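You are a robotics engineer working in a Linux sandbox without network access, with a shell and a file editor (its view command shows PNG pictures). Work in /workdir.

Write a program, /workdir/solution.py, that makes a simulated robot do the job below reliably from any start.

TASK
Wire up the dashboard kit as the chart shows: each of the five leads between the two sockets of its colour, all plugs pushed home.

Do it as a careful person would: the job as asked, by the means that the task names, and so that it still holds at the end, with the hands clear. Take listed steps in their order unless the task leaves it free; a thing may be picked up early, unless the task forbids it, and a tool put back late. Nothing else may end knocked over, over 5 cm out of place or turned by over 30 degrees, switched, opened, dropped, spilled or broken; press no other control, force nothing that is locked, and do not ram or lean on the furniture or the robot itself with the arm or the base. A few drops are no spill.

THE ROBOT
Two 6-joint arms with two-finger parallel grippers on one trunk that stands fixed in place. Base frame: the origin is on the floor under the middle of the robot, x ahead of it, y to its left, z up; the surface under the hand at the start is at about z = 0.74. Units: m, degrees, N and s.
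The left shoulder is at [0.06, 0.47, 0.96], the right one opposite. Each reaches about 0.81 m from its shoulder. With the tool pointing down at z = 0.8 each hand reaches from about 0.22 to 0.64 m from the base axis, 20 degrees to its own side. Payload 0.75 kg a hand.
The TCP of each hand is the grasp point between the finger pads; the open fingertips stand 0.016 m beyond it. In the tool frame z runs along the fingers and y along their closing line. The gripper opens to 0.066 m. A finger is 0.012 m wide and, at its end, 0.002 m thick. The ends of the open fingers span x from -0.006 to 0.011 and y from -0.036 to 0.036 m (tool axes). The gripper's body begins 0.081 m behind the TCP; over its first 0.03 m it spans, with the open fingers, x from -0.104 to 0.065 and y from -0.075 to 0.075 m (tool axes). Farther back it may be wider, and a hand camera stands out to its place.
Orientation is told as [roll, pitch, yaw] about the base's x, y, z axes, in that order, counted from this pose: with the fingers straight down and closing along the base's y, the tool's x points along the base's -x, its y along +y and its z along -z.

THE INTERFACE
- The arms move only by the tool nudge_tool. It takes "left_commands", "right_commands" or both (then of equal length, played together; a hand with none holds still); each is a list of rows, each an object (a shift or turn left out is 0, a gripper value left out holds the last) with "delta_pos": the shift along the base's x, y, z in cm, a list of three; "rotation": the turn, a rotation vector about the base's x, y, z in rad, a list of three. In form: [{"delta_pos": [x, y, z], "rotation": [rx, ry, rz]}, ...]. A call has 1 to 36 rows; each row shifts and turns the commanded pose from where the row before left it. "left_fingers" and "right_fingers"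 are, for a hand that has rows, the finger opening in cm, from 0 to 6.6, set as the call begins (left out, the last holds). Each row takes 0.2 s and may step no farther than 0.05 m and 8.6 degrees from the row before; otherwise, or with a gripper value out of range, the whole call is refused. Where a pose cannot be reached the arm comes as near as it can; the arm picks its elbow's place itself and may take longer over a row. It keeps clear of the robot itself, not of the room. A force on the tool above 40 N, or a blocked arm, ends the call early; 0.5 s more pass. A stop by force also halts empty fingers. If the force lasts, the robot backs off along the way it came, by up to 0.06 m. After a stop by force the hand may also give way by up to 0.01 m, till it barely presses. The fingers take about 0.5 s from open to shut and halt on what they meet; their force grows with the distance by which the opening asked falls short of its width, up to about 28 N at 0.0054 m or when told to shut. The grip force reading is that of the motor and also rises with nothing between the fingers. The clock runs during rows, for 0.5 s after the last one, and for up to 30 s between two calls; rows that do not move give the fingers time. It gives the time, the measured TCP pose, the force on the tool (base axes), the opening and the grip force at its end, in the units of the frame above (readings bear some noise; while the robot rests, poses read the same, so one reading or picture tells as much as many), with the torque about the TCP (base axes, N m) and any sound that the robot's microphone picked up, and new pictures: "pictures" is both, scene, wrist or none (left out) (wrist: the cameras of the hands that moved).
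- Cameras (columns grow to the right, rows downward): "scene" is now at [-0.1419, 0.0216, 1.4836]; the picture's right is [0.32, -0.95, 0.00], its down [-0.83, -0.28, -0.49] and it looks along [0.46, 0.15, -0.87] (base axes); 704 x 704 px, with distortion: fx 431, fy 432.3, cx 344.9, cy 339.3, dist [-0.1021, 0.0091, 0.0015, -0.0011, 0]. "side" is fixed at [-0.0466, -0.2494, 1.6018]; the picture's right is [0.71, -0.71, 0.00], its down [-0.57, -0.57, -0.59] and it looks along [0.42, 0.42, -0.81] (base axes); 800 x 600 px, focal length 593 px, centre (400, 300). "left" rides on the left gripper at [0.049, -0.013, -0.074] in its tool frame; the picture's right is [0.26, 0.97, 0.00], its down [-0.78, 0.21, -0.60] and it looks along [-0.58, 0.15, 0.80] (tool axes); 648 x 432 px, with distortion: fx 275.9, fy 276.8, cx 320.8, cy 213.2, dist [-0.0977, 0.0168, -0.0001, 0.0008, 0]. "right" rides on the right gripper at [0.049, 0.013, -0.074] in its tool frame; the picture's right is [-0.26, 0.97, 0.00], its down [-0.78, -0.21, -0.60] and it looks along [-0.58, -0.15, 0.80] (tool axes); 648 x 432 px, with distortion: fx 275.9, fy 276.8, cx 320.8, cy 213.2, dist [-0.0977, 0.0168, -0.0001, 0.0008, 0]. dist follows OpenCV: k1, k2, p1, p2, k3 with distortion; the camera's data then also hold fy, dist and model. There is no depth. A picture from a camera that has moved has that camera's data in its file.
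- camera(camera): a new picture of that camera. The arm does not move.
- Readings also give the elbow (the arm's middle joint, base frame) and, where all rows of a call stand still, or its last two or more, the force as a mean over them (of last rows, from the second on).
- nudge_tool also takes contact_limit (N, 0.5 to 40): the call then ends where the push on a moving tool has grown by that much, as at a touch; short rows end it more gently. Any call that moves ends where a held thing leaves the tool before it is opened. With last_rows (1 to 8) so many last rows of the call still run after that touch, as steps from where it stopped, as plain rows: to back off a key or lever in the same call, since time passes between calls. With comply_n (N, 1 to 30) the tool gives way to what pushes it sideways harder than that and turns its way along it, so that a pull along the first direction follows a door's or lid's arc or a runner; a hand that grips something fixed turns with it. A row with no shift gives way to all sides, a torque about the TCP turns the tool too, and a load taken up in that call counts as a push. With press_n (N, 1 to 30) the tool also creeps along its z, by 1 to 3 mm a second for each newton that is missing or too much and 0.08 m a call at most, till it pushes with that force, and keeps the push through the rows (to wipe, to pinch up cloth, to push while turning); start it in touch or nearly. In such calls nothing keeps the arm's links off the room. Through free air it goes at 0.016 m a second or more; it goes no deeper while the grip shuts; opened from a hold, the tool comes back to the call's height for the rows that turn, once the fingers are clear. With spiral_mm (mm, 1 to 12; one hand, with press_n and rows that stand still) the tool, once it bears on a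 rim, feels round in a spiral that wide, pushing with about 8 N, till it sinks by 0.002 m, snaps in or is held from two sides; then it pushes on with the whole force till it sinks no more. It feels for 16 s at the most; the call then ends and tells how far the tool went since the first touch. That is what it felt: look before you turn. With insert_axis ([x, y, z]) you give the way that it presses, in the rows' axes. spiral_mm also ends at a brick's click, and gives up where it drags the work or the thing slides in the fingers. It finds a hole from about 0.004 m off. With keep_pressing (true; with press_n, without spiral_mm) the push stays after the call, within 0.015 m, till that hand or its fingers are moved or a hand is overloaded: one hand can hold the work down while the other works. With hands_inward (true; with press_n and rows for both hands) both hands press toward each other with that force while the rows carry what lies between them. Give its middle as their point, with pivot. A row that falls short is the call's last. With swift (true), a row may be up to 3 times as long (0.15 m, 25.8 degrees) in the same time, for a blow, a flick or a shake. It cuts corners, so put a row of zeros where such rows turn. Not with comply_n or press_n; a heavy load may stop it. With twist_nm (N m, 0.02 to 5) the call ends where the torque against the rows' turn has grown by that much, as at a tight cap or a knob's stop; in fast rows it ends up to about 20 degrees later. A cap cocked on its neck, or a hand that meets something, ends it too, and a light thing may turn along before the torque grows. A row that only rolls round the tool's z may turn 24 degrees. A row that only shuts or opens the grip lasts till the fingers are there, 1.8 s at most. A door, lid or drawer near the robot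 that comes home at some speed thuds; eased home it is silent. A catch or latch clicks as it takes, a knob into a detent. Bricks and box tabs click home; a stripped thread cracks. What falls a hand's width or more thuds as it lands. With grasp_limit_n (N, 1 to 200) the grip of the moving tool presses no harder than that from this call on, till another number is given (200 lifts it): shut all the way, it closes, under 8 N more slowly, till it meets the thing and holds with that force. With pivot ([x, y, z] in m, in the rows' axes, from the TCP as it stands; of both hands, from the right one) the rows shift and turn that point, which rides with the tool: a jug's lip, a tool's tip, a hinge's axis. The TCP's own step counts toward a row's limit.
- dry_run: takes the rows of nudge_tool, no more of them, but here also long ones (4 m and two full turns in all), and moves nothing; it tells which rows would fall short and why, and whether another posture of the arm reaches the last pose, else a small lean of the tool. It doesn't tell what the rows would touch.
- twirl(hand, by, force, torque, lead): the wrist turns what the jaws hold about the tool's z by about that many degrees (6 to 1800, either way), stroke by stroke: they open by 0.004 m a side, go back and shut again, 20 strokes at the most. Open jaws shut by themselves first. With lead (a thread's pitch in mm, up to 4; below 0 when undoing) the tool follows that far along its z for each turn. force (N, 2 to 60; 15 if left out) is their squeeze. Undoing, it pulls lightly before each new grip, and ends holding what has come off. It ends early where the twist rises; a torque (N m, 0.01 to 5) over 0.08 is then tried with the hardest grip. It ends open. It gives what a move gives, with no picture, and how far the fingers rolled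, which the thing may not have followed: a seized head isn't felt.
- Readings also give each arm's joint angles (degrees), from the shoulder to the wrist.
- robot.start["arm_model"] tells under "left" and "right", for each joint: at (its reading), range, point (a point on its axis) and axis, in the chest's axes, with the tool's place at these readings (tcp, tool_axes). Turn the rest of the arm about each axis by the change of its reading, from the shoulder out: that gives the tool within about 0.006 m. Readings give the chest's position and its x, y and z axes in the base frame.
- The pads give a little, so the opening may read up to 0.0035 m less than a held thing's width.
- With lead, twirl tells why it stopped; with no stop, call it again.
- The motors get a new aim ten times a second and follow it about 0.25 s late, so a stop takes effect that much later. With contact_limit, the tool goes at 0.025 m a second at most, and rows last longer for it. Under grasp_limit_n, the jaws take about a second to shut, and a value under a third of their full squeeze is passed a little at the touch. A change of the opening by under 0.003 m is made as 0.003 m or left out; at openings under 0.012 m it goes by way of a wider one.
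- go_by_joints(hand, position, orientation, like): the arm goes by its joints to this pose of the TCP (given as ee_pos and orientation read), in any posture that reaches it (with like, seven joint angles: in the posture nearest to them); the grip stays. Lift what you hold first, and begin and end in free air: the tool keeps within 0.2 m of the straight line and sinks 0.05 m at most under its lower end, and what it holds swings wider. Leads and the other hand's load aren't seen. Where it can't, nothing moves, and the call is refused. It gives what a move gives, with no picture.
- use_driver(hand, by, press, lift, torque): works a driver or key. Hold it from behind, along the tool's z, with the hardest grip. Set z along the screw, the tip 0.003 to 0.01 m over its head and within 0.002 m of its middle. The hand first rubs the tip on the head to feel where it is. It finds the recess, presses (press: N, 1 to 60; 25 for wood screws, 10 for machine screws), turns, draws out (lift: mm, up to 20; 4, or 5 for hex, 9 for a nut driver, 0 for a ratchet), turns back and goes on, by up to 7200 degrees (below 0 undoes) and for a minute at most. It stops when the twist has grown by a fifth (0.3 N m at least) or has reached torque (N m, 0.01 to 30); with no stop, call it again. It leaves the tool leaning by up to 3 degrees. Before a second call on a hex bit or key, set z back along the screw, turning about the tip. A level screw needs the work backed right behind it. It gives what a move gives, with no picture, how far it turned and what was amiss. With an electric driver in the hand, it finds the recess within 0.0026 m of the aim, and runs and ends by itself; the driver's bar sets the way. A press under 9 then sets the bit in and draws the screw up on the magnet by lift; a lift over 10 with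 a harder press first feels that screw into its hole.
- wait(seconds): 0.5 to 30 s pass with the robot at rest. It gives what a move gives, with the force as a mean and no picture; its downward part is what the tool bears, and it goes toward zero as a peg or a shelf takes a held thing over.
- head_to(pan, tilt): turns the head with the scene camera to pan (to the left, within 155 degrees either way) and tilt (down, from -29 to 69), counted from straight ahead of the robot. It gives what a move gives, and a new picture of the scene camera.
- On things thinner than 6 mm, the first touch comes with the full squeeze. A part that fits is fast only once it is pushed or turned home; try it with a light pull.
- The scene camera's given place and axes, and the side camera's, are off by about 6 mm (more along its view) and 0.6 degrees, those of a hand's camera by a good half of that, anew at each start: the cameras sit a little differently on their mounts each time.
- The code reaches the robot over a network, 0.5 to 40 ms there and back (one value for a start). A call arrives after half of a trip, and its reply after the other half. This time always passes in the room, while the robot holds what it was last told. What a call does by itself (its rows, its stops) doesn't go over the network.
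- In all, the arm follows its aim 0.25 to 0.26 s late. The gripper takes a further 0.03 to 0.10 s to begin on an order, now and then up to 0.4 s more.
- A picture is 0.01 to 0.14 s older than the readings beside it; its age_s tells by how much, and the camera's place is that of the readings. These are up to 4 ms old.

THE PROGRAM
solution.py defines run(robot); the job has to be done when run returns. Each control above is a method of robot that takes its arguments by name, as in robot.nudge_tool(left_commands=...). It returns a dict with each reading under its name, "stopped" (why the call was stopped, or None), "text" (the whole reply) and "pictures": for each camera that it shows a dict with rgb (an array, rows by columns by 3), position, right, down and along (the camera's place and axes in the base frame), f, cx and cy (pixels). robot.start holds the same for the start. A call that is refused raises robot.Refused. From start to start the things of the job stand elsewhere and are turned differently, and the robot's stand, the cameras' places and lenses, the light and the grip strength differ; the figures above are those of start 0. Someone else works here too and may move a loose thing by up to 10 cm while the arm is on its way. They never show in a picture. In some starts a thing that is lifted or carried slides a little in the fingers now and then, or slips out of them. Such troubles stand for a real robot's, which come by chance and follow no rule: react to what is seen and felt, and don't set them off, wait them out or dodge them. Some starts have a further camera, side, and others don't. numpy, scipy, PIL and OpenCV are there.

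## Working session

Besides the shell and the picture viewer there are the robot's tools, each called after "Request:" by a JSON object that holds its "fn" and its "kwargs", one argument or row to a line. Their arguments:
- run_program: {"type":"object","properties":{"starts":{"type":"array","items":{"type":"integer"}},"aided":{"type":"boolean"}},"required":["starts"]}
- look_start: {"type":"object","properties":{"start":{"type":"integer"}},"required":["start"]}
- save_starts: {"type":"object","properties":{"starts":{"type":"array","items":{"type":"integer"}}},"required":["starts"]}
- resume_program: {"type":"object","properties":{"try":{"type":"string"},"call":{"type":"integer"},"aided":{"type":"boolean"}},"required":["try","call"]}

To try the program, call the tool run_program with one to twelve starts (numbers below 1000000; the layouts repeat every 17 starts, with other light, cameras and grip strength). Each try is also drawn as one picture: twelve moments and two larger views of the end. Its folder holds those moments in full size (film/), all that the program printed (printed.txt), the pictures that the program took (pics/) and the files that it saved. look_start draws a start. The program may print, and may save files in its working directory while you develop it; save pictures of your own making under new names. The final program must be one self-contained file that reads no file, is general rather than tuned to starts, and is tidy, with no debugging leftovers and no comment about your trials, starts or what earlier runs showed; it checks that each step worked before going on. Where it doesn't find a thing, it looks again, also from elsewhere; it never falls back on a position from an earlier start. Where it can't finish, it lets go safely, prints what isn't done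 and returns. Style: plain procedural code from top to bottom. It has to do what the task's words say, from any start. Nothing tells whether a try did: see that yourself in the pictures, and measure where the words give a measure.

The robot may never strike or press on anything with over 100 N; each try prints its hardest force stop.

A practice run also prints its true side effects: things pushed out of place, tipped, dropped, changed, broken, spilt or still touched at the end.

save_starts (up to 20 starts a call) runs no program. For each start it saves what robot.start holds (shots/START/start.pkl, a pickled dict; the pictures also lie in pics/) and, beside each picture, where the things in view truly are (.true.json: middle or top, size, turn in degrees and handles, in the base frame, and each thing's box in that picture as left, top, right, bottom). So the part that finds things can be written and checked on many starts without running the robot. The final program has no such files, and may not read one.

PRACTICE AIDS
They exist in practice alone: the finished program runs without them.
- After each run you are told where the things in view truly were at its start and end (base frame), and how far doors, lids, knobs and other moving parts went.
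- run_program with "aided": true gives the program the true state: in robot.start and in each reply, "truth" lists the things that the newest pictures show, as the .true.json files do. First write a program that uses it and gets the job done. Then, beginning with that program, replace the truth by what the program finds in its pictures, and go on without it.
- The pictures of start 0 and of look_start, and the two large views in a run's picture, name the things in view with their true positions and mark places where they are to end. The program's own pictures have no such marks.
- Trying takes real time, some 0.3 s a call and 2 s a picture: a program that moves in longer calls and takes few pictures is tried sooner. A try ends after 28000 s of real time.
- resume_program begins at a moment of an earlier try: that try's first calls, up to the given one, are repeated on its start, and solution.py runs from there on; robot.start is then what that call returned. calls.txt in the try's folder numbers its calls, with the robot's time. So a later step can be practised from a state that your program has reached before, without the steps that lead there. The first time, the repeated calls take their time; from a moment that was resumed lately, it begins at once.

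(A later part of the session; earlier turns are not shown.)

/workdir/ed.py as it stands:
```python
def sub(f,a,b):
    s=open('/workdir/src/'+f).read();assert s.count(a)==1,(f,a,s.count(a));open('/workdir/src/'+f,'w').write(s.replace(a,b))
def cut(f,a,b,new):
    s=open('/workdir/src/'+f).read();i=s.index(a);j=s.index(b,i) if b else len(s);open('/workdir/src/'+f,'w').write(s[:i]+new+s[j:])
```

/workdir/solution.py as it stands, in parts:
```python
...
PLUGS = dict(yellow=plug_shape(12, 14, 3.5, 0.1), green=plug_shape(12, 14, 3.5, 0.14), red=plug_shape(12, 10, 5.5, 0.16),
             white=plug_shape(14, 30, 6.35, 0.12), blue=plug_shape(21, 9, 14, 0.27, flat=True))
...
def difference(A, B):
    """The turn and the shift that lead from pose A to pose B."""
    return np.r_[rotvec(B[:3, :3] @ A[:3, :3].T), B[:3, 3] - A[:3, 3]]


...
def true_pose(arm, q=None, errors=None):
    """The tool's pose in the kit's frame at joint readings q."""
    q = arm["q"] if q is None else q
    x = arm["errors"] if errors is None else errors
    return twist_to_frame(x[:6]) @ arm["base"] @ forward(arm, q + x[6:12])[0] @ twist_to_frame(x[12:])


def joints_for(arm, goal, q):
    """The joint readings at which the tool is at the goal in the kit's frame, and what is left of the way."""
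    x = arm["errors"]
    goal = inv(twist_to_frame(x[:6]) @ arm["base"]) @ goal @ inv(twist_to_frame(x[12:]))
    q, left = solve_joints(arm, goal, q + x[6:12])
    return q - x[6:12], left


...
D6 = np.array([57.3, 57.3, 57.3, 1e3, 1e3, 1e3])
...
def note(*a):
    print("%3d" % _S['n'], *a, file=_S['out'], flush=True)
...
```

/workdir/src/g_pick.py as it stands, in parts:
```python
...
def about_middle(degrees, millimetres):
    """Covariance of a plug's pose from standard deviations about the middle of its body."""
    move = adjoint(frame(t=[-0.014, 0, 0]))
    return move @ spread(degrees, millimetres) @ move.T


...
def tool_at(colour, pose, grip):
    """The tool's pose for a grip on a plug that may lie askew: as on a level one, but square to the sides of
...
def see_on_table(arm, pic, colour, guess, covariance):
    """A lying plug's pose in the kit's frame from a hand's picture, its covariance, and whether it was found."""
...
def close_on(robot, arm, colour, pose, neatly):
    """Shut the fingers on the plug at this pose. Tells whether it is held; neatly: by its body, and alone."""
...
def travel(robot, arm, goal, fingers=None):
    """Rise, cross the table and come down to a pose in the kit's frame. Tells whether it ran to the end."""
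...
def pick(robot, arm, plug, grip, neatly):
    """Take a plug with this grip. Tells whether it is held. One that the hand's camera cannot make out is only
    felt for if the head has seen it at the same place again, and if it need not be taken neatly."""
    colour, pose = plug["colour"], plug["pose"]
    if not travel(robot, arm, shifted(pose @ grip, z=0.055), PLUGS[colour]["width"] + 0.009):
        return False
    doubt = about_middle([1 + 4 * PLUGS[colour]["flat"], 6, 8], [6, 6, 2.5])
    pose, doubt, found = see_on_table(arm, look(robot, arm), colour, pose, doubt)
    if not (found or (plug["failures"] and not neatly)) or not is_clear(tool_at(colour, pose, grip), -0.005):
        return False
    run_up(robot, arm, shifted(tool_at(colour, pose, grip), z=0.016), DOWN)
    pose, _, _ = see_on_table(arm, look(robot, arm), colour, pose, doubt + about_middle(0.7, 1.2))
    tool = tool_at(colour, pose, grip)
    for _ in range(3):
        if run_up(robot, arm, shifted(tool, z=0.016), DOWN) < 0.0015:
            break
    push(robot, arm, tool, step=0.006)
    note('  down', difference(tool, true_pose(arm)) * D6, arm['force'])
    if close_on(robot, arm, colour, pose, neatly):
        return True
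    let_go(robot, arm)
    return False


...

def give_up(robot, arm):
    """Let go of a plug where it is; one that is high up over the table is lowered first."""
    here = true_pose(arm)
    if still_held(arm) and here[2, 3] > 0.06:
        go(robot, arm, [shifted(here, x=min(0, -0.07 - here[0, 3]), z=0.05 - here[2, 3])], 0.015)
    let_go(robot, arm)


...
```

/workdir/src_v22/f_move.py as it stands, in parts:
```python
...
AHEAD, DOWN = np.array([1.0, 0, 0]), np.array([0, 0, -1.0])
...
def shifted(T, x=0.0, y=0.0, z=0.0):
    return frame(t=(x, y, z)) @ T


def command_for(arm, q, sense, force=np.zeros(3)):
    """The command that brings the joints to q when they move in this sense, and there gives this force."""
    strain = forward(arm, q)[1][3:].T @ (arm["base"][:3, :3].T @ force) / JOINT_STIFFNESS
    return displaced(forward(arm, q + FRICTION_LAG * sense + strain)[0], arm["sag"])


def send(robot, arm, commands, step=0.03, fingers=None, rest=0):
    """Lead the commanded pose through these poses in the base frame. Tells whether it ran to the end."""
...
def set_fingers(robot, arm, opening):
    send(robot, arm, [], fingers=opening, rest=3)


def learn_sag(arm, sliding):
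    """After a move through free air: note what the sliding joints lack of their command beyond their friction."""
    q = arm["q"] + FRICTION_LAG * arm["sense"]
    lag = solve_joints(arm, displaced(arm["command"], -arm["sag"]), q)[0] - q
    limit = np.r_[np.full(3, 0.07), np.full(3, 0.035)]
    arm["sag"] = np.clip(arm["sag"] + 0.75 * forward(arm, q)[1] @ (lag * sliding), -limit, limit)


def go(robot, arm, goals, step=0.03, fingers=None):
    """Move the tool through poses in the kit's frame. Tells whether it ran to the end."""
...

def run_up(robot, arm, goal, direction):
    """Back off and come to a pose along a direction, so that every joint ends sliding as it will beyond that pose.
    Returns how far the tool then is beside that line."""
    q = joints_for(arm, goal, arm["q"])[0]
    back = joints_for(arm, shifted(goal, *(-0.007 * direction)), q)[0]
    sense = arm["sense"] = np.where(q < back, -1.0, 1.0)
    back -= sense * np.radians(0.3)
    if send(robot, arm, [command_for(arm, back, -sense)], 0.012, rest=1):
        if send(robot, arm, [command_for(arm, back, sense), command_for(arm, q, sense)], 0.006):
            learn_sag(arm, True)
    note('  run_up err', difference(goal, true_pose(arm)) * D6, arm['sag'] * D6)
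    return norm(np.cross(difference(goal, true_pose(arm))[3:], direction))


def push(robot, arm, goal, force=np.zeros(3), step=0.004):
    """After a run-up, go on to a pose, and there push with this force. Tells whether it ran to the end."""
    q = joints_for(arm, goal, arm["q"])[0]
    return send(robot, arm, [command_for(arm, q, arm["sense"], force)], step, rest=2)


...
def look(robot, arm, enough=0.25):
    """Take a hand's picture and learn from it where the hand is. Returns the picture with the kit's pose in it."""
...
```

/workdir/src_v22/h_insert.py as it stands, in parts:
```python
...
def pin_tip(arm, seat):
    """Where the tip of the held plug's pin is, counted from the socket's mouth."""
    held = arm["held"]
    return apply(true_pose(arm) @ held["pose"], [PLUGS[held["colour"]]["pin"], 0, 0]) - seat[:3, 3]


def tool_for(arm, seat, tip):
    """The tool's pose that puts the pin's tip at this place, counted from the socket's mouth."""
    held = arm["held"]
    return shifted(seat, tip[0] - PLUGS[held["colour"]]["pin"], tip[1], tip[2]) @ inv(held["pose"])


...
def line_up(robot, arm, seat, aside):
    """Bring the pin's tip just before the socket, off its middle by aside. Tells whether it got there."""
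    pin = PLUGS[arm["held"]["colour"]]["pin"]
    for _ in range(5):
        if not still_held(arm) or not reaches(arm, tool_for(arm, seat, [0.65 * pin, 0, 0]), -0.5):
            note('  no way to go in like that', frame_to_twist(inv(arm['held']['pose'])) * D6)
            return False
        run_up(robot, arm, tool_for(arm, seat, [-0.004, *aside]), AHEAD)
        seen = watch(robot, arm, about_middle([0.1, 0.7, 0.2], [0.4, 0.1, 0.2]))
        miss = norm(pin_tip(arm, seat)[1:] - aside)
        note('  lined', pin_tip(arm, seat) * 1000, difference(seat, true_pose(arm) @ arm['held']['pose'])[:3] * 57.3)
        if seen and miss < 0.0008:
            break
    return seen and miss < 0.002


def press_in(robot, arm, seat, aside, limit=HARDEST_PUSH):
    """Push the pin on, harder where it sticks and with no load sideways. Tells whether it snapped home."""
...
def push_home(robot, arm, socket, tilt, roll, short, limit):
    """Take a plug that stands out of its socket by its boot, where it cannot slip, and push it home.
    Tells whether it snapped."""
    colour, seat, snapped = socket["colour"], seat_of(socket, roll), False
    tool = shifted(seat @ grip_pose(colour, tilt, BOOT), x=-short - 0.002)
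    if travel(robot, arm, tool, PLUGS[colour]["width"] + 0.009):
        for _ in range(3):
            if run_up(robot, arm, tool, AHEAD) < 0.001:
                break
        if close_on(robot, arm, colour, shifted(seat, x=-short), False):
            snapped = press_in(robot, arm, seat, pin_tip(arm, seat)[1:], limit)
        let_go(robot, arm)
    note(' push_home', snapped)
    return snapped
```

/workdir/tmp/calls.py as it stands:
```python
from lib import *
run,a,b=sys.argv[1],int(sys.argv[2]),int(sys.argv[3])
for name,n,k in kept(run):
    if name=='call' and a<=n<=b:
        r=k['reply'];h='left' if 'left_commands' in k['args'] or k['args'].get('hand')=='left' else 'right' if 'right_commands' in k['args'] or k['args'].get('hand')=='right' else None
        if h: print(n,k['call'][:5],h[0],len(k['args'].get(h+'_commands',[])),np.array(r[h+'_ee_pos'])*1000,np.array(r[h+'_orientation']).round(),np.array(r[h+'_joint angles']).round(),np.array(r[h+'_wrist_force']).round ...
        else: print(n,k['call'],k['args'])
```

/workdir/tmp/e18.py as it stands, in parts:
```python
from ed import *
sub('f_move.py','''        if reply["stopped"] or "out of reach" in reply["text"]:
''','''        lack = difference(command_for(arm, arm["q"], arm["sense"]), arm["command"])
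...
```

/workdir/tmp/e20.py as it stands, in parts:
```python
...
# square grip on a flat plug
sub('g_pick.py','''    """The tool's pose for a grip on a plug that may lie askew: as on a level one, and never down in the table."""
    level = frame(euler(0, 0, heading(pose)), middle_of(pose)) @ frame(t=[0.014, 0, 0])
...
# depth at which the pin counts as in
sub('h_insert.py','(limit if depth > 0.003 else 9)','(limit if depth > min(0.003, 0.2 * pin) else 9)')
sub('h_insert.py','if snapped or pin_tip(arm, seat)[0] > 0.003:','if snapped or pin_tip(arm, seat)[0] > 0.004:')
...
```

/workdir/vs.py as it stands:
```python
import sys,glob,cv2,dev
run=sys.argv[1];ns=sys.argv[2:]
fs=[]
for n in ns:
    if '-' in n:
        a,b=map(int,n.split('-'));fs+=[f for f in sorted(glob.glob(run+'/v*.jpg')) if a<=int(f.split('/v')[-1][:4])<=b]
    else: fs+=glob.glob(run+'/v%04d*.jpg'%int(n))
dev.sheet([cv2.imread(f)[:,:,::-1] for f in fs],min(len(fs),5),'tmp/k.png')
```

```bash
cd /workdir && cat sv.py; ./py sv.py runs/023_start335 93 106; awk '$1>=464 && $1<=515' runs/023_start335/out.txt | cut -c1-170
```

```text
from lib import *
run=sys.argv[1]
fs=sorted(glob.glob(run+'/pics/*_scene.png'),key=lambda f:int(f.split('/')[-1].split('_')[0]))[1:]
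ns=[n for name,n,k in kept(run) if name=='call' and k['call']=='head_to']
sel=[(n,f) for n,f in zip(ns,fs) if n>5 and (len(sys.argv)<3 or int(sys.argv[2])<=n<=int(sys.argv[3]))]
p0=prepare(dev.load(fs[0][:-4]));find_kit(p0)
ims=[]
for n,f in sel:
    p=prepare(dev.load(f[:-4]))
    xs,ys=np.arange(0.09,-0.3,-.0016),np.arange(.46,-.5,-.0016)
    g=np.stack(np.broadcast_arrays(xs[:,None],ys[None,:],0.005),-1)
    ims.append(((sample(p['rgb'].astype(np.float32),project(p,apply(p0['kit'],g)))/255)**.7*255).astype(np.uint8))
dev.sheet(ims,3 if len(ims)>4 else 2,'tmp/k.png',labels=[n for n,f in sel],scale=1 if len(ims)>4 else 1.3)
464 NOTE search by hand red [(array([  -8. , -221.1]), np.float64(0.69)), (array([ -39.4, -218.8]), np.float64(0.68)), (array([ -35., -155.]), np.float64(0.47)), (array([
465   go right [-150.  -293.3  180. ] err [ 0.9 -0.8 -0.5  1.3  3.1 10.6] [-4.3 -7.4 -2.2]
466   kit 0.55 [-0.1  0.   0.4 -0.9  0.3 -0.5]
466 NOTE search by hand red [(array([  -8. , -221.1]), np.float64(0.69)), (array([ -39.4, -218.8]), np.float64(0.68)), (array([ -35., -155.]), np.float64(0.47)), (array([
467   go right [-150.  -433.3  180. ] err [ 0.7  0.  -0.2  2.8  2.8  6.9] [ 5.3  5.  -1.7]
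468   kit 0.58 [ 0.3  0.   0.1 -0.1  0.4 -0. ]
469 SURVEY ['red -35 -207 -100 (0.97)', 'red -102 -82 130 (0.73)']
469 MOVE red [-102.   -82.3] [-110. -125.] left 40.0
470   go left [-97.7 -87.4  72.8] err [ 2.6 -0.5  0.3  0.8  4.7 -1. ] [-4.6  5.9  0.5]
471   kit 0.81 [ 0.1 -0.2 -0.   0.2  0.9 -0.8]
471   on table 0.15 [  0.    1.2   2.3 -20.6   5.4   1.3] 7.789155595166622
471 RESULT False
473 NOTE search by hand red [(array([  -8. , -221.1]), np.float64(0.7)), (array([ -39.4, -218.8]), np.float64(0.67)), (array([ -35., -155.]), np.float64(0.47)), (array([-
474   go right [-150.  -293.3  180. ] err [-0.3 -0.1  0.2 -1.8 -1.1 -1.1] [-4.  -6.6 -1.3]
475   kit 0.56 [-0.1 -0.1  0.3  0.1 -0.8 -0.1]
475 NOTE search by hand red [(array([  -8. , -221.1]), np.float64(0.7)), (array([ -39.4, -218.8]), np.float64(0.67)), (array([ -35., -155.]), np.float64(0.47)), (array([-
476   go right [-150.  -433.3  180. ] err [ 0.3  0.2 -0.5  2.3  0.9  3.5] [ 6.1  5.6 -0.5]
477   kit 0.58 [ 0.3  0.1  0.2 -0.3  1.1 -0.1]
478 SURVEY ['red -35 -205 -100 (1.00)', 'red -8 -221 -60 (0.70)']
478 MOVE red [  -8.  -221.1] [ -80. -170.] left 0.0
479   go left [ -27.  -188.2   73.4] err [ 1.9 -0.6  0.4  4.4  4.8 -6.9] [-7.9  8.   0.9]
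480   kit 0.72 [ 0.  -0.5 -0.   0.   0.9 -0.7]
480   on table 0.74 [-0.   3.  -0.2  1.8 -1.2 -1. ] 5.641752212341004
482   run_up err [ 1.3 -1.6 -0.7  5.7  3.7 -0. ] [-1.2 -2.8 -0.9  4.3  1.6 32.6]
483   kit 0.70 [-0.1  0.1 -0.1  0.7  0.   0.2]
483   on table 0.65 [ 0.1  1.4  0.2 -0.4  0.  -0. ] 5.970185927205365
485   run_up err [ 0.7 -0.3 -0.2  1.1  1.6 -1.9] [-1.8 -2.7 -0.7  3.6  0.4 34.1]
487   run_up err [ 0.2 -0.2 -0.  -0.4 -0.2 -1. ] [-2.  -2.5 -0.7  3.9  0.5 34.9]
488   down [-0.1 -0.2 -0.  -0.3 -1.8  9. ] [-4.6  6.2 10.6]
489   closed 0.0 [  0.   -5.2   0.  -17.5   0.   11.9]
491   go left [ -31.7 -193.1   78.3] err [ 1.2  1.3  0.3 -2.3  3.2 -9. ] [-2.2  2.1 -4.2]
491 RESULT False
493 NOTE search by hand red [(array([  -8. , -219.1]), np.float64(0.54)), (array([ -39.4, -220.8]), np.float64(0.61)), (array([ -35., -157.]), np.float64(0.49)), (array([
494   go right [-150.  -293.3  180. ] err [-0.6 -0.2  0.2 -2.5 -1.9 -2.5] [-4.3 -6.7 -0.4]
495   kit 0.56 [-0.2 -0.1  0.2  0.2 -0.7 -0.3]
495 NOTE search by hand red [(array([  -8. , -219.1]), np.float64(0.54)), (array([ -39.4, -220.8]), np.float64(0.61)), (array([ -35., -157.]), np.float64(0.49)), (array([
496   go right [-150.  -433.3  180. ] err [ 0.2  0.2 -0.1  0.9  2.   1.6] [ 5.   5.2 -0.1]
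497   kit 0.57 [ 0.3  0.   0.2 -0.3  0.6  0.1]
498 SURVEY ['red -33 -205 -90 (0.82)', 'red -84 -42 70 (0.64)']
498 MOVE red [ -33. -205.] [ -80. -170.] left 0.0
499   go left [ -35.6 -188.5   73.2] err [-0.5 -1.3 -0.2  1.3 -2.6  0.8] [-6.7  7.2  0.4]
500   kit 0.57 [ 0.1 -0.4  0.2 -0.1  1.7 -0.1]
500   on table 0.73 [-0.  -6.4 -7.5 19.1 -4.3  2. ] 7.483854017200647
502   run_up err [-0.5 -0.7 -0.4  0.8 -1.7  0.3] [-2.4 -2.1 -0.6  5.3 -0.6 34.2]
503   kit 0.25 [-0. -0.  0. -0.  0.  0.]
503   on table 0.71 [-0.1  2.1  0.5 -0.6 -0.9 -0.5] 7.437273754858078
505   run_up err [-0.1 -0.3  0.3  1.6 -0.4  0.9] [-2.4 -1.9 -0.9  4.  -0.4 33.6]
507   run_up err [ 0.1  0.1 -0.  -0.9  0.6 -0.7] [-2.5 -2.  -0.9  4.7 -0.9 34.2]
508   down [ 0.2  0.2 -0.3 -1.5  0.7  0.2] [-0.9  1.9  4.9]
509   closed 0.0106 [ 0.   4.1  0.  -0.   0.   0.2]
510   go left [ -95.6 -170.    39.8] err [-2.   0.3 -0.3  3.3 -0.2  5. ] [ 1.6 -2.7  1.9]
511   go left [ -95.6 -170.    21.8] err [-0.6  0.7 -0.1  1.1  2.8  0.3] [-4.4  7.9  2. ]
513   go left [ -98.7 -168.8   71.7] err [ 0.9  0.9  0.5  0.2  5.3 -5.8] [ 5.6 -8.2 -2.5]
513 RESULT True
515 SURVEY ['red -74 -182 -40 (0.87)', 'red -38 -186 -40 (0.85)']
515 PLUG red [ -74.3 -182. ] 0.0 left 20 0 [ -50. -140.]
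```

View /workdir/tmp/k.png

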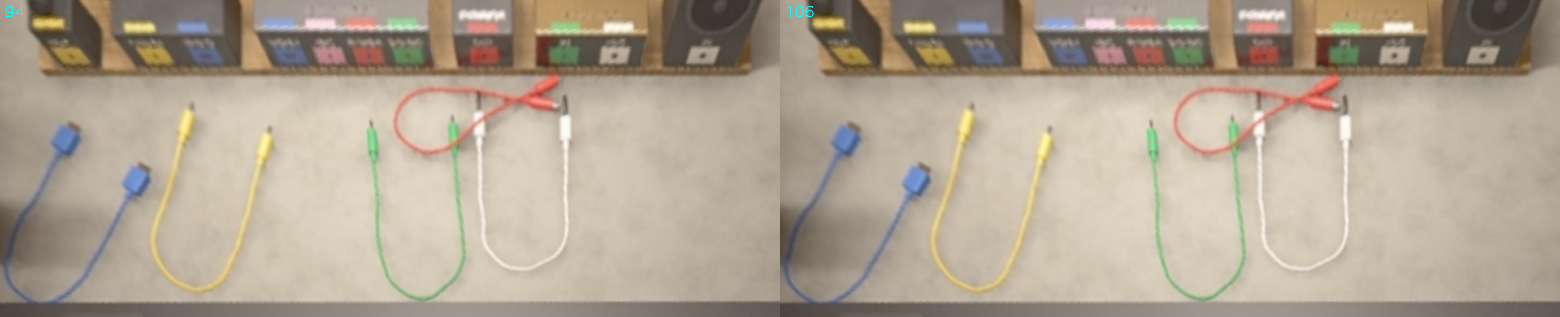

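```bash
cd /workdir && awk '$1>=66 && $1<=134' runs/023_start334/out.txt | cut -c1-190 | tail -75; for f in runs/019*/out.txt runs/02[1-3]*/out.txt; do python - "$f" <<'E'
import sys,re,numpy as np
S=[[float(x) for x in re.findall(r'-?\d+\.\d*',l.split('err')[1])][6:] for l in open(sys.argv[1]) if 'run_up err' in l]
S=np.abs(np.array(S));print(sys.argv[1][5:17],S.max(0),((S[:,3:]>34.9).any(1)|(S[:,:3]>3.95).any(1)).sum(),len(S))
E
done
```

```text
 68 SURVEY ['red -123 -182 30 (1.07)', 'red -141 -175 0 (1.07)']
 68 PLUG red [-122.9 -182. ] -0.137 left 20 0 [-50. -47.]
 69   go left [-142.4 -193.2   73.4] err [ 0.8  0.1 -0.3 -7.8 10.4  3.2] [-3.8  9.3  1. ]
 70   kit 0.60 [ 0.4 -0.   0.1 -1.3  0.7 -0.8]
 70   on table 0.72 [-0.   4.8 -4.5 -2.3 -1.9 -1.7] 5.598181723381574
 72   run_up err [ 0.2 -0.6 -0.2 -0.4  3.7  1. ] [ -1.9  -0.4   0.1   5.2 -10.2  12. ]
 73   kit 0.48 [-0.1  0.1 -0.1  0.5  1.1  0.9]
 73   on table 0.70 [-0.   0.9  0.1 -0.9  0.8  0.3] 6.217284265068978
 75   run_up err [ 0.3 -0.2 -0.2 -0.9  1.4 -2.2] [ -2.1  -0.3   0.3   5.9 -11.4  13.6]
 77   run_up err [ 0.1  0.2  0.1 -0.3  0.5 -0.8] [ -2.2  -0.4   0.2   6.2 -11.9  14.1]
 78   down [-0.5 -0.4 -0.2 -0.9 -3.2  5.7] [-2.   1.   6.7]
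 79   closed 0.0101 [ 0.  -5.8  0.  -8.6  0.   5.3]
 80   go left [-165.1 -222.9  502. ] err [ -0.4   0.5   0.2   7.9 -13.9  -7.5] [-2.7  5.7 -6.2]
 81   go left [-16.3 -65.4 502. ] err [ -0.    1.5  -0.    9.6  -4.1 -10.1] [-1.4  0.  -3.2]
 84   go left [-116.7 -139.4   75.9] err [ -0.4  -1.7   0.1 -12.   12.7  17. ] [-3.1  6.2  1.1]
 85   go left [ -61.5 -137.    50.6] err [-0.7 -1.8  1.   0.3  3.9  5.4] [-0.7  0.2  1.8]
 86   kit 0.68 [ 0.  -0.2  0.1  0.7  0.8  0.4]
 86   held 0.52 [-0.  -7.1  2.3  0.8  0.9  1.2]
 86  try [0.  0.5]
 88   run_up err [-0.1 -0.5  0.1 -0.8 -0.8 -0. ] [ -1.7  -0.5  -0.1   6.  -12.5  14.4]
 89   kit 0.71 [-0.1 -0.  -0.2 -0.5 -0.9  0.5]
 89   held 0.46 [ 0.  -0.4  0.  -0.   0.1 -0.2]
 89   lined [-5.2 -1.7  1.2] [-0.1 -0.9 -0. ]
 91   run_up err [ 0.1 -0.  -0.2  0.2 -0.5  0.7] [ -1.7  -0.4   0.1   5.9 -12.1  13.9]
 92   kit 0.70 [ 0.  -0.1 -0.  -0.2  0.2  0. ]
 92   held 0.51 [ 0.  -0.5  0.   0.1  0.1 -0.1]
 92   lined [-3.9 -0.3  1.2] [ 0.1 -0.6 -0.2]
 93   push 0.0 [-1.5 -0.  -0. ] [0.2 0.1 0.1] [-6.   7.3  1.1] [0. 0.]
 94   push 0.0 [ 1.3 -0.7 -0.2] [0.1 0.1 0.2] [-6.5  7.1  0.7] [0. 0.]
 95   push 0.0 [ 1.7 -0.6 -1.1] [0.2 0.3 0.2] [-8.8  7.7  1.5] [0. 0.]
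 96   push 4.0 [ 3.2 -0.4 -1.2] [0.  0.6 0. ] [-5.3  0.9  3.2] [0. 0.]
 97   push 4.0 [ 3.4 -0.5 -0.9] [-0.1  0.6  0.4] [-8.3  6.5  1.7] [-3.8  1.4]
 98   push 8.0 [ 4.2 -1.2  0.7] [-0.2  0.5  0.7] [-13.7   8.8   1.3] [-4.3  2. ]
 99   push 12.0 [ 5.2 -1.6  0.7] [-0.2  0.5  0.6] [-14.1   4.7   3.8] [-3.3  2.3]
100   push 16.0 [ 5.5 -1.9  0.9] [-0.2  0.5  0.6] [-20.5   8.9   1.2] [-4.9  4.1]
101   push 20.0 [ 5.8 -2.5  1.6] [-0.2  0.5  0.5] [-28.6  14.6   0. ] [-3.9  4.3]
102   push 24.0 [ 5.9 -2.6  1.5] [-0.1  0.5  0.3] [-30.   10.6   2.4] [0.5 3.8]
103   push 28.0 [ 6.1 -2.7  1.6] [-0.1  0.5  0.2] [-35.7  11.    0.6] [2.5 4.8]
104   push 32.0 [ 6.3 -2.7  1.7] [-0.1  0.4  0.2] [-32.7   5.5   2.8] [4.8 4.7]
105 STOP stopped in row 4 (left hand): the held thing left the tool; the commanded pose is now the measured one
105   push 36.0 [26.5  6.5 10.2] [-0.3 -1.6  1.3] [ 0.6 -0.9  1.2] [3.8 5.9]
107   kit 0.77 [-0.   0.1 -0.  -0.2 -0.9  0.8]
107   held 0.00 [ 0. -0. -0.  0.  0.  0.]
107   held 0.00 [-0.  0. -0.  0.  0.  0.]
107    seen [26.2  5.5 10.8] [-0.3 -1.5  1. ]
107  snapped False
109   go left [ -14.5 -132.3  110.2] err [ 0.3  0.3 -0.2 -0.1 -1.  -6.1] [-0.8 -1.9 -2.6]
110   go left [ -23.9 -137.    84.2] err [-0.1 -0.  -0.4 -0.9  0.9  3.7] [-7.7  8.1 -0.2]
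111   kit 0.75 [-0.  -0.1 -0.1 -0.8 -0.2  0.1]
111   in socket 0.67 red -0.137 [ 0.  -0.1  3.7 -4.5 -0.6  0. ]
112   go left [ -44.5 -137.    44.4] err [-0.2 -0.3  0.1 -0.3  1.9  1.3] [ 1.6 -2.   1.8]
114   run_up err [ 0.3  0.4  0.6  1.4  1.2 -0.4] [ -2.   -0.6   0.1   6.2 -13.9  14.7]
116   run_up err [ 0.1 -0.  -0.2  1.4  0.8 -0.3] [ -2.1  -0.6   0.3   5.2 -14.4  14.9]
117   closed 0.0062 [  0.    0.1   0.  -22.2   0.   -0.5]
118   push 0.0 [ 5.5  0.7 -0.3] [ 0.1  0.  -0.1] [-8.   7.   2.5] [0. 0.]
119   push 4.0 [ 5.6  0.6 -1.5] [ 0.2  0.4 -0. ] [-10.9   5.5   2.1] [2.9 0. ]
120   push 8.0 [ 5.7  0.7 -1.8] [ 0.3  0.4 -0.2] [-12.    1.1   3.3] [ 4.9 -0.2]
121   push 12.0 [ 5.9  0.8 -2. ] [ 0.4  0.4 -0.2] [-17.5   6.3   2.4] [4.2 0.2]
122   push 16.0 [ 6.1  1.  -2.1] [ 0.6  0.5 -0.3] [-20.3   3.7   2. ] [6.7 0.2]
123   push 20.0 [ 7.7  1.  -2. ] [ 0.5  0.3 -0.2] [-18.   -4.    3.7] [ 7.6 -0.1]
124   push 20.0 [ 8.9  1.2 -1.6] [ 0.5  0.1 -0. ] [-19.8   2.    1.3] [3.8 0.6]
125 TEXT heard: snap
125   push 20.0 [10.5  0.8 -1.3] [ 0.5  0.1 -0.2] [-24.8   7.2   1.9] [ 3.7 -0.1]
126   push 20.0 [10.6  0.8 -1.4] [0. 0. 0.] [-24.8   7.4   2.6]
128   kit 0.72 [ 0.   0.1  0.2  0.8  0.2 -0.1]
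128   held 0.50 [-0.   1.6 -0.3  3.9 -0.5  0.4]
128    seen [15.1  0.1 -1.6] [ 0.5  2.  -0.2]
130   go left [ -41.9 -136.4   92.8] err [ 0.2  0.3  0.  -0.4 -2.6 -4.9] [-1.2  0.8 -2.9]
130  push_home True
131   go left [ -23.9 -137.    84.2] err [-0.3 -0.1  0.1  1.1  1.3  2. ] [-6.8  7.9 -0.5]
132   kit 0.76 [-0.1 -0.2 -0.1 -1.1 -0.5  0.4]
132   in socket 0.71 red -0.137 [ 0.   0.5 -1.5 -0.5 -0.   0. ]
132 RESULT True
134 SURVEY ['red -51 -67 -10 (0.97)']
134 PLUG red [-51.2 -67.4] 0.0 left 20 0 None
019_start300 [ 1.6  1.2  0.6  7.9  7.  14.5] 0 58
019_start301 [ 1.4  1.2  1.   7.4  5.8 13.2] 0 59
019_start302 [ 2.   0.8  0.4  7.5  9.1 13.5] 0 50
019_start303 [ 2.7  1.2  0.3  6.9 10.7 15.5] 0 79
019_start304 [ 1.8  1.5  1.   6.2  8.1 13.3] 0 136
019_start305 [ 1.5  1.2  0.6 10.   7.  13. ] 0 55
019_start306 [ 2.5  0.8  0.7  9.5  8.8 12.9] 0 61
019_start307 [ 2.4  0.9  0.9  8.8  7.6 12.6] 0 61
019_start308 [ 1.9  1.   0.9 10.5  8.7 12.1] 0 52
019_start309 [ 1.8  1.1  0.9  7.2  7.9 16. ] 0 61
019_start310 [ 1.6  1.1  0.8  7.7  5.8 14.9] 0 48
019_start311 [ 1.7  1.1  1.   6.2  7.4 12.5] 0 66
021_start304 [ 1.8  1.   0.7  5.9  5.4 13.7] 0 53
021_start312 [ 1.5  1.   1.   9.   8.9 15.9] 0 54
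021_start313 [ 1.7  1.1  0.7  6.4 10.5 13.2] 0 54
021_start314 [ 1.8  0.8  0.7  9.   7.1 13.6] 0 51
021_start315 [ 1.6  1.5  0.8  8.6  7.2 11.8] 0 62
021_start316 [ 2.   1.   0.5  7.1  7.8 11.7] 0 59
021_start317 [ 1.6  1.4  0.6  8.   7.6 16.7] 0 71
021_start319 [ 1.6  1.   0.7  8.9 10.4 13.6] 0 53
021_start320 [ 1.7  1.3  0.4  9.5 10.1 14.5] 0 53
021_start321 [ 2.2  0.9  0.5  5.3  7.8 15.7] 0 51
021_start322 [ 1.6  1.2  0.5  8.8  8.  13.7] 0 56
021_start323 [ 1.8  1.4  0.9  7.9  6.4 13.3] 0 60
022_start310 [ 1.4  1.1  0.8  7.7  7.  14.4] 0 57
022_start317 [ 1.8  1.1  0.8  9.1 10.4 17.6] 0 68
022_start323 [ 1.3  1.1  0.8 12.2  6.1 15.2] 0 55
023_start330 [ 3.6  2.3  0.6 10.6 16.  26.6] 0 59
023_start331 [ 2.5  2.8  1.4 19.1 20.5 22.4] 0 73
023_start332 [ 2.9  3.9  0.7 13.8 18.  35. ] 7 62
023_start333 [ 2.9  3.2  2.7 18.5  9.9 31.9] 0 67
023_start334 [ 2.2  1.3  1.4  9.  14.4 14.9] 0 61
023_start335 [ 2.5  2.8  1.   6.   8.2 35. ] 2 64
```

```bash
cd /workdir && PYTHONPATH=. python - <<'E'
from ed import *
cut('f_move.py','def run_up(','def push(','''def run_up(robot, arm, goal, direction, tolerance=np.inf):
    """Back off and come to a pose along a direction, so that every joint ends sliding as it will beyond that pose;
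    again if the tool ends more than the tolerance beside that line. Tells whether the way was free."""
    for _ in range(3):
        q = joints_for(arm, goal, arm["q"])[0]
        back = joints_for(arm, shifted(goal, *(-0.007 * direction)), q)[0]
        sense = arm["sense"] = np.where(q < back, -1.0, 1.0)
        back -= sense * np.radians(0.3)
        if not send(robot, arm, [command_for(arm, back, -sense)], 0.012, rest=1):
            return False
        if not send(robot, arm, [command_for(arm, back, sense), command_for(arm, q, sense)], 0.006):
            return False
        learn_sag(arm, True)
        note('  run_up err', difference(goal, true_pose(arm)) * D6, arm['sag'] * D6)
        if norm(np.cross(difference(goal, true_pose(arm))[3:], direction)) < tolerance:
            break
    return True


''')
cut('g_pick.py','''    run_up(robot, arm, shifted(tool_at(colour, pose, grip), z=0.016), DOWN)''','def give_up(','''    if run_up(robot, arm, shifted(tool_at(colour, pose, grip), z=0.016), DOWN):
        pose, _, _ = see_on_table(arm, look(robot, arm), colour, pose, doubt + about_middle(0.7, 1.2))
        tool = tool_at(colour, pose, grip)
        if run_up(robot, arm, shifted(tool, z=0.016), DOWN, 0.0015) and push(robot, arm, tool, step=0.006):
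            note('  down', difference(tool, true_pose(arm)) * D6, arm['force'])
            if close_on(robot, arm, colour, pose, neatly):
                return True
    let_go(robot, arm)
    return False


def let_go(robot, arm):
    """Open the fingers if they are shut, and lift the hand."""
    if arm["held"]:
        set_fingers(robot, arm, max(arm["gap"], PLUGS[arm["held"]["colour"]]["width"]) + 0.01)
        arm["held"] = None
    go(robot, arm, [shifted(true_pose(arm), x=-0.005, z=0.05)], 0.015)


''')
sub('h_insert.py','''        run_up(robot, arm, tool_for(arm, seat, [-0.004, *aside]), AHEAD)
''','''        if not run_up(robot, arm, tool_for(arm, seat, [-0.004, *aside]), AHEAD):
            return False
''')
sub('h_insert.py','''    if travel(robot, arm, tool, PLUGS[colour]["width"] + 0.009):
        for _ in range(3):
            if run_up(robot, arm, tool, AHEAD) < 0.001:
                break
        if close_on(robot, arm, colour, shifted(seat, x=-short), False):
            snapped = press_in(robot, arm, seat, pin_tip(arm, seat)[1:], limit)
        let_go(robot, arm)
''','''    if travel(robot, arm, tool, PLUGS[colour]["width"] + 0.009) and run_up(robot, arm, tool, AHEAD, 0.001):
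        if close_on(robot, arm, colour, shifted(seat, x=-short), False):
            snapped = press_in(robot, arm, seat, pin_tip(arm, seat)[1:], limit)
    let_go(robot, arm)
''')
E
grep -n "wrap(" src/*.py; python build.py final && awk 'length>120{print FILENAME": "FNR": "length}' solution.py | wc -l; python -m pyflakes solution.py 2>&1 | head; awk '$1>=35 && $1<=48' runs/023_start333/out.txt | cut -c1-170;  awk '$1>=209 && $1<=230' runs/023_start333/out.txt | cut -c1-170
```

```text
src/a_geom.py:58:def wrap(degrees):
1388 lines
19
python3.13: No module named pyflakes
 35 SURVEY ['red -119 -402 -30 (1.03)', 'red -69 -199 10 (1.02)']
 35 MOVE red [ -69.2 -198.6] [-155. -125.] right 0.0
 36   go right [ -85.5 -201.4   73.4] err [-0.6  1.3 -0.4  0.5 -1.5 -3. ] [-4.8 -7.6  0.2]
 37   kit 0.69 [-0.  -0.2  0.1  0.2  0.4  0.2]
 37   on table 0.65 [ 0.1  5.4 -1.4 -3.4 -0.  -2.9] 4.605113111486723
 39   run_up err [ 0.9  0.5  0.3 -3.   2.8 -3.1] [-0.1  0.  -0.4  5.3  5.4 -0.5]
 40   kit 0.51 [ 0.   0.1 -0.1  0.6 -0.4  0.3]
 40   on table 0.59 [-0.  -0.7 -0.1  1.   0.1  0.5] 4.89156440301275
 42   run_up err [ 0.1  0.4 -0.1 -1.   0.2 -1.9] [-0.2 -0.2 -0.3  6.   5.2  0.8]
 43   down [ 0.9 -0.6  0.5 -1.1  5.4 12.5] [-5.3 -5.9 15.5]
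 44   closed 0.0 [ 0.  -4.8  0.  -2.   0.   4.5]
 46   go right [ -95.6 -199.4   68.4] err [-0.7  0.6 -0.2 -2.  -0.9 -6.5] [ 4.2  5.8 -3.5]
 46 RESULT False
 48 SURVEY ['red -73 -231 -10 (1.06)', 'red -119 -402 -30 (1.02)']
 48 PLUG red [ -73.2 -231.4] -0.137 left 20 0 [-50. -47.]
209   go right [ -20.  -384.8  537.1] err [ 0.5 -0.5 -0.1 -2.7  0.1  4.5] [-4.4 -4.5 -6. ]
209 RESULT False
211 SURVEY ['white -35 -395 90 (1.74)', 'white -24 -376 110 (1.15)']
211 MOVE white [ -35. -395.] [ -85. -395.] right 0.0
212   go right [ -35.  -435.8   73.5] err [  0.1   3.4  -0.9 -11.9  -5.3   4.7] [-6.5 -1.8  1.2]
213   kit 0.40 [ 0.4 -0.1 -0.3  1.4  1.7  2.6]
213   on table 0.55 [-0.1  0.8  0.1  3.7  0.8 -1.3] 5.842180069100003
215   run_up err [ 0.3 -0.2  1.  -1.  -6.8  9.7] [ -1.9  -2.8  -2.7  15.1   7.1 -24.4]
216   kit 0.28 [-0.1  0.1  0.2  0.4  0.2  0.6]
216   on table 0.57 [-0.  -0.1  0.4 -0.   0.2  0.6] 6.378527946704499
218 STOP stopped in row 5 (right hand): the force on the tool passed its limit at 42 N (the readings are from after the stop); the commanded pose is now the measured one
218   run_up err [-0.2  0.1  1.1 -1.4 -7.1  9.8] [ -1.9  -2.8  -2.7  15.1   7.1 -24.4]
220   run_up err [ 0.4  0.2 -0.5 -1.9  2.1 -2.5] [ -2.1  -3.   -2.3  16.5   5.6 -22.5]
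222   run_up err [-0.1  0.1  0.4 -0.9 -0.9  0.5] [ -2.1  -3.   -2.6  17.2   6.2 -22.9]
223   down [ 0.1 -0.1  0.6 -1.3  4.7  0.1] [-12.6  -4.6   8.3]
224   closed 0.0126 [  0.  -10.9   0.  -17.4   0.    5.9]
225 TEXT right hand out of reach, approached as far as the arm can: row 13 (row 13: the arm can't take that pose from this posture; short by 0.007 m and 6.0 degrees)
225   go right [-121.2 -395.    39.3] err [-0.4 -0.8 40.8 37.2 -9.7 22.3] [ 6.   2.9 -4.4]
226   go right [ -84.1 -404.7   50. ] err [-0.2 -0.9 -0.3  2.7 -0.3  8.3] [-1.3 -1.7  2.2]
228   go right [ -86.5 -403.3  107.5] err [-0.3 -0.1 -0.2 -1.1  0.  -0. ] [-0.5 -0.2 -5.1]
228 RESULT False
230 SURVEY ['white -48 -366 50 (1.98)', 'white -17 -375 80 (1.73)']
230 PLUG white [ -48.  -366.3] -0.292 right 25 0 [ -70. -402.]
```

```bash
cd /workdir && ./py vs.py runs/023_start333 30-46 && cp tmp/k.png tmp/k2.png && ./py sv.py runs/023_start333 10 50 && python - <<'E'
import cv2,numpy as np
a,b=cv2.imread('tmp/k2.png'),cv2.imread('tmp/k.png')
w=max(a.shape[1],b.shape[1])
p=lambda x:np.pad(x,((0,0),(0,w-x.shape[1]),(0,0)))
cv2.imwrite('tmp/k.png',np.concatenate([p(a),p(b)]))
E
./py tmp/calls.py runs/023_start333 38 45
```

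```text
38 nudge r 2 [415.1   7.9 808.3] [  7. -18.   5.] [ 57.  48.   0.  66. -12.  50.  58.] [1. 3. 1.] 0.0218 
39 nudge r 7 [405.    2.7 773.6] [  5. -17.   5.] [ 57.  50.   0.  68. -14.  48.  60.] [1. 1. 2.] 0.0218 
40 camera {'camera': 'right'}
41 nudge r 5 [412.5   0.8 785.2] [  4. -17.   5.] [ 57.  50.   0.  65. -14.  51.  59.] [-1. -2. -3.] 0.0218 
42 nudge r 7 [407.1   0.8 774.3] [  4. -18.   5.] [ 57.  51.   0.  67. -15.  49.  60.] [-0. -1.  1.] 0.0218 
43 nudge r 5 [407.2   5.7 772.7] [  5. -19.   5.] [ 58.  51.   0.  67. -16.  48.  61.] [-5. -6. 16.] 0.0214 
44 nudge r 3 [406.    2.9 761.8] [  4. -18.   5.] [ 58.  52.   0.  67. -16.  47.  61.] [-3. -1.  4.] 0.0 
45 nudge r 3 [405.6   2.4 759.5] [  4. -18.   6.] [ 58.  52.   0.  67. -16.  47.  61.] [-3. -4.  6.] 0.0221 
```

View /workdir/tmp/k.png

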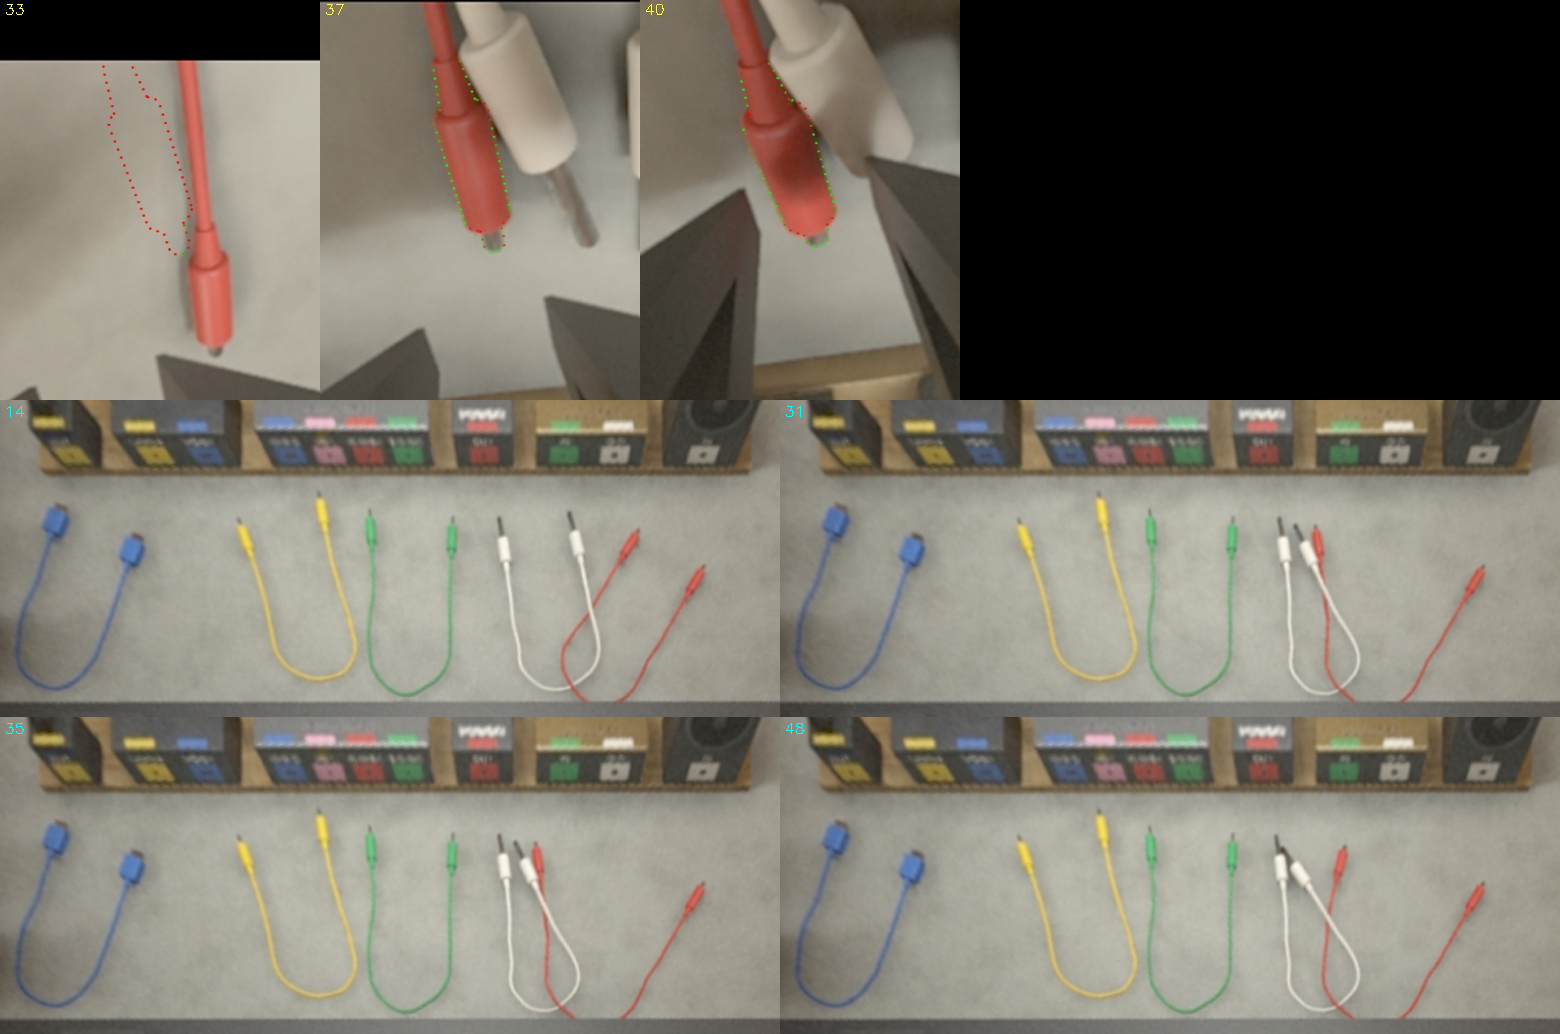

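```bash
cd /workdir && awk 'length>120{print FNR": "$0}' solution.py; python - <<'E'
import ast,re
s=open('/workdir/solution.py').read();t=ast.parse(s)
names=[n.name for n in t.body if isinstance(n,ast.FunctionDef)]+[x.id for n in t.body if isinstance(n,ast.Assign) for tg in n.targets for x in ast.walk(tg) if isinstance(x,ast.Name)]
print('unused top',[n for n in names if len(re.findall(r'\b'+n+r'\b',s))<2])
for f in ast.walk(t):
    if isinstance(f,ast.FunctionDef):
        st={x.id for x in ast.walk(f) if isinstance(x,ast.Name) and isinstance(x.ctx,ast.Store)}|{a.arg for a in f.args.args}
        ld={x.id for x in ast.walk(f) if isinstance(x,ast.Name) and isinstance(x.ctx,ast.Load)}
        u=st-ld-{'_'}
        if u: print(f.name,u)
import builtins
defined=set(names)|{'cv2','np','inv','norm','Rotation'}|set(dir(builtins))
for f in t.body:
    if isinstance(f,ast.FunctionDef):
        st={x.id for x in ast.walk(f) if isinstance(x,ast.Name) and isinstance(x.ctx,ast.Store)}|{x.arg for x in ast.walk(f) if isinstance(x,ast.arg)}|{x.name for x in ast.walk(f) if isinstance(x,(ast.FunctionDef,ast.ExceptHandler))}
        ld={x.id for x in ast.walk(f) if isinstance(x,ast.Name) and isinstance(x.ctx,ast.Load)}
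        if ld-st-defined: print('undefined',f.name,ld-st-defined)
E
```

```text
221: FINGER_BASE = MM * np.array([[x, y, z] for x, z in [(19, -37), (24, -41), (26, -48.5), (23.5, -55), (19, -70), (-9, -70)]
310: PLUGS = dict(yellow=plug_shape(12, 14, 3.5, 0.1), green=plug_shape(12, 14, 3.5, 0.14), red=plug_shape(12, 10, 5.5, 0.16),
323:         return X[used], normals[used], lambda *sides: np.maximum(contrast(*sides), flip * contrast(*sides) - 9 * (flip == 0))
702:     return shifted(tool, z=max(0, -apply(tool, np.concatenate(both_fingers(FINGER, PLUGS[colour]["width"] + 0.003)))[:, 2].min() - 0.0005))
825:     lift = [shifted(here, z=0.08)] + [hanging(arm, start + share * (top - start), 0.08 + share * (length - 0.03), share, here[:3, :3])
842:                      [[x, y, z] for x, z in ((-107, -118), (-98, -95), (-80, -103), (-60, -112)) for y in (-22, 0, 22)] +
859:     q, left = joints_for(arm, tool, np.array([swing, 0.5, 1.65, 0, 0.8, swing - yaw]) * [arm["axes"][0, 2], 1, 1, 1, 1, arm["axes"][0, 2]])
966:         guess, doubt = pic["kit"] @ shifted(seat, x=-0.002), spread([0.1, 1, 1], [0.4 * PLUGS[colour]["pin"] / MM, 0.3, 0.15])
1002:         _, blobs, sizes, _ = cv2.connectedComponentsWithStats(np.uint8((likeness(view, colour) > 0.35) & (xs[:, None] < -0.025)))
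1027:     X = np.concatenate([np.c_[X[:, :2], share * np.interp(X[:, 0], [-0.14, -0.05], [0.004, 0.03])] for share in (0, 0.5, 1)])
1056:         arm["ways"][socket["y"]] = [(tilt, roll) for roll in ((0,) if PLUGS[colour]["flat"] else (0, -15, 15)) for tilt in TILTS
1093:     A lead with round plugs is drawn out before its first plug goes in. Flat plugs keep their faces up and their order."""
1102:                 sides = [(y - partner) * (socket["y"] - other["y"]) for partner in partners for y in (plug["pose"][1, 3], socket["y"])]
1124:         if reaches(arm, pose @ grip) and (not targets or any(easy_from(taker, pose, socket) for _, socket, taker, _ in targets)):
1134:     grips = [grip_pose(colour, tilt, place) for place in places for tilt in TILTS] + [TURNED_ROUND @ grip_pose(colour, 10)]
1151:                    [norm(middle_of(plug["pose"]) - middle_of(other["pose"])) - 0.006 for other in plugs if other is not plug])
1187:                 take_readings(arm, robot.go_by_joints(hand=arm["name"], position=REST[arm["name"]], orientation=[0, -10, 0],
1226:         failures = sum(other["colour"] == colour and norm(middle_of(other["pose"]) - middle_of(pose)) < 0.015 for other in failed)
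1308:     """Fill the sockets lead by lead. filled lists those with a plug in them, home those in which it is seen to be home."""
unused top ['wrap']
locate_camera {'X'}
```

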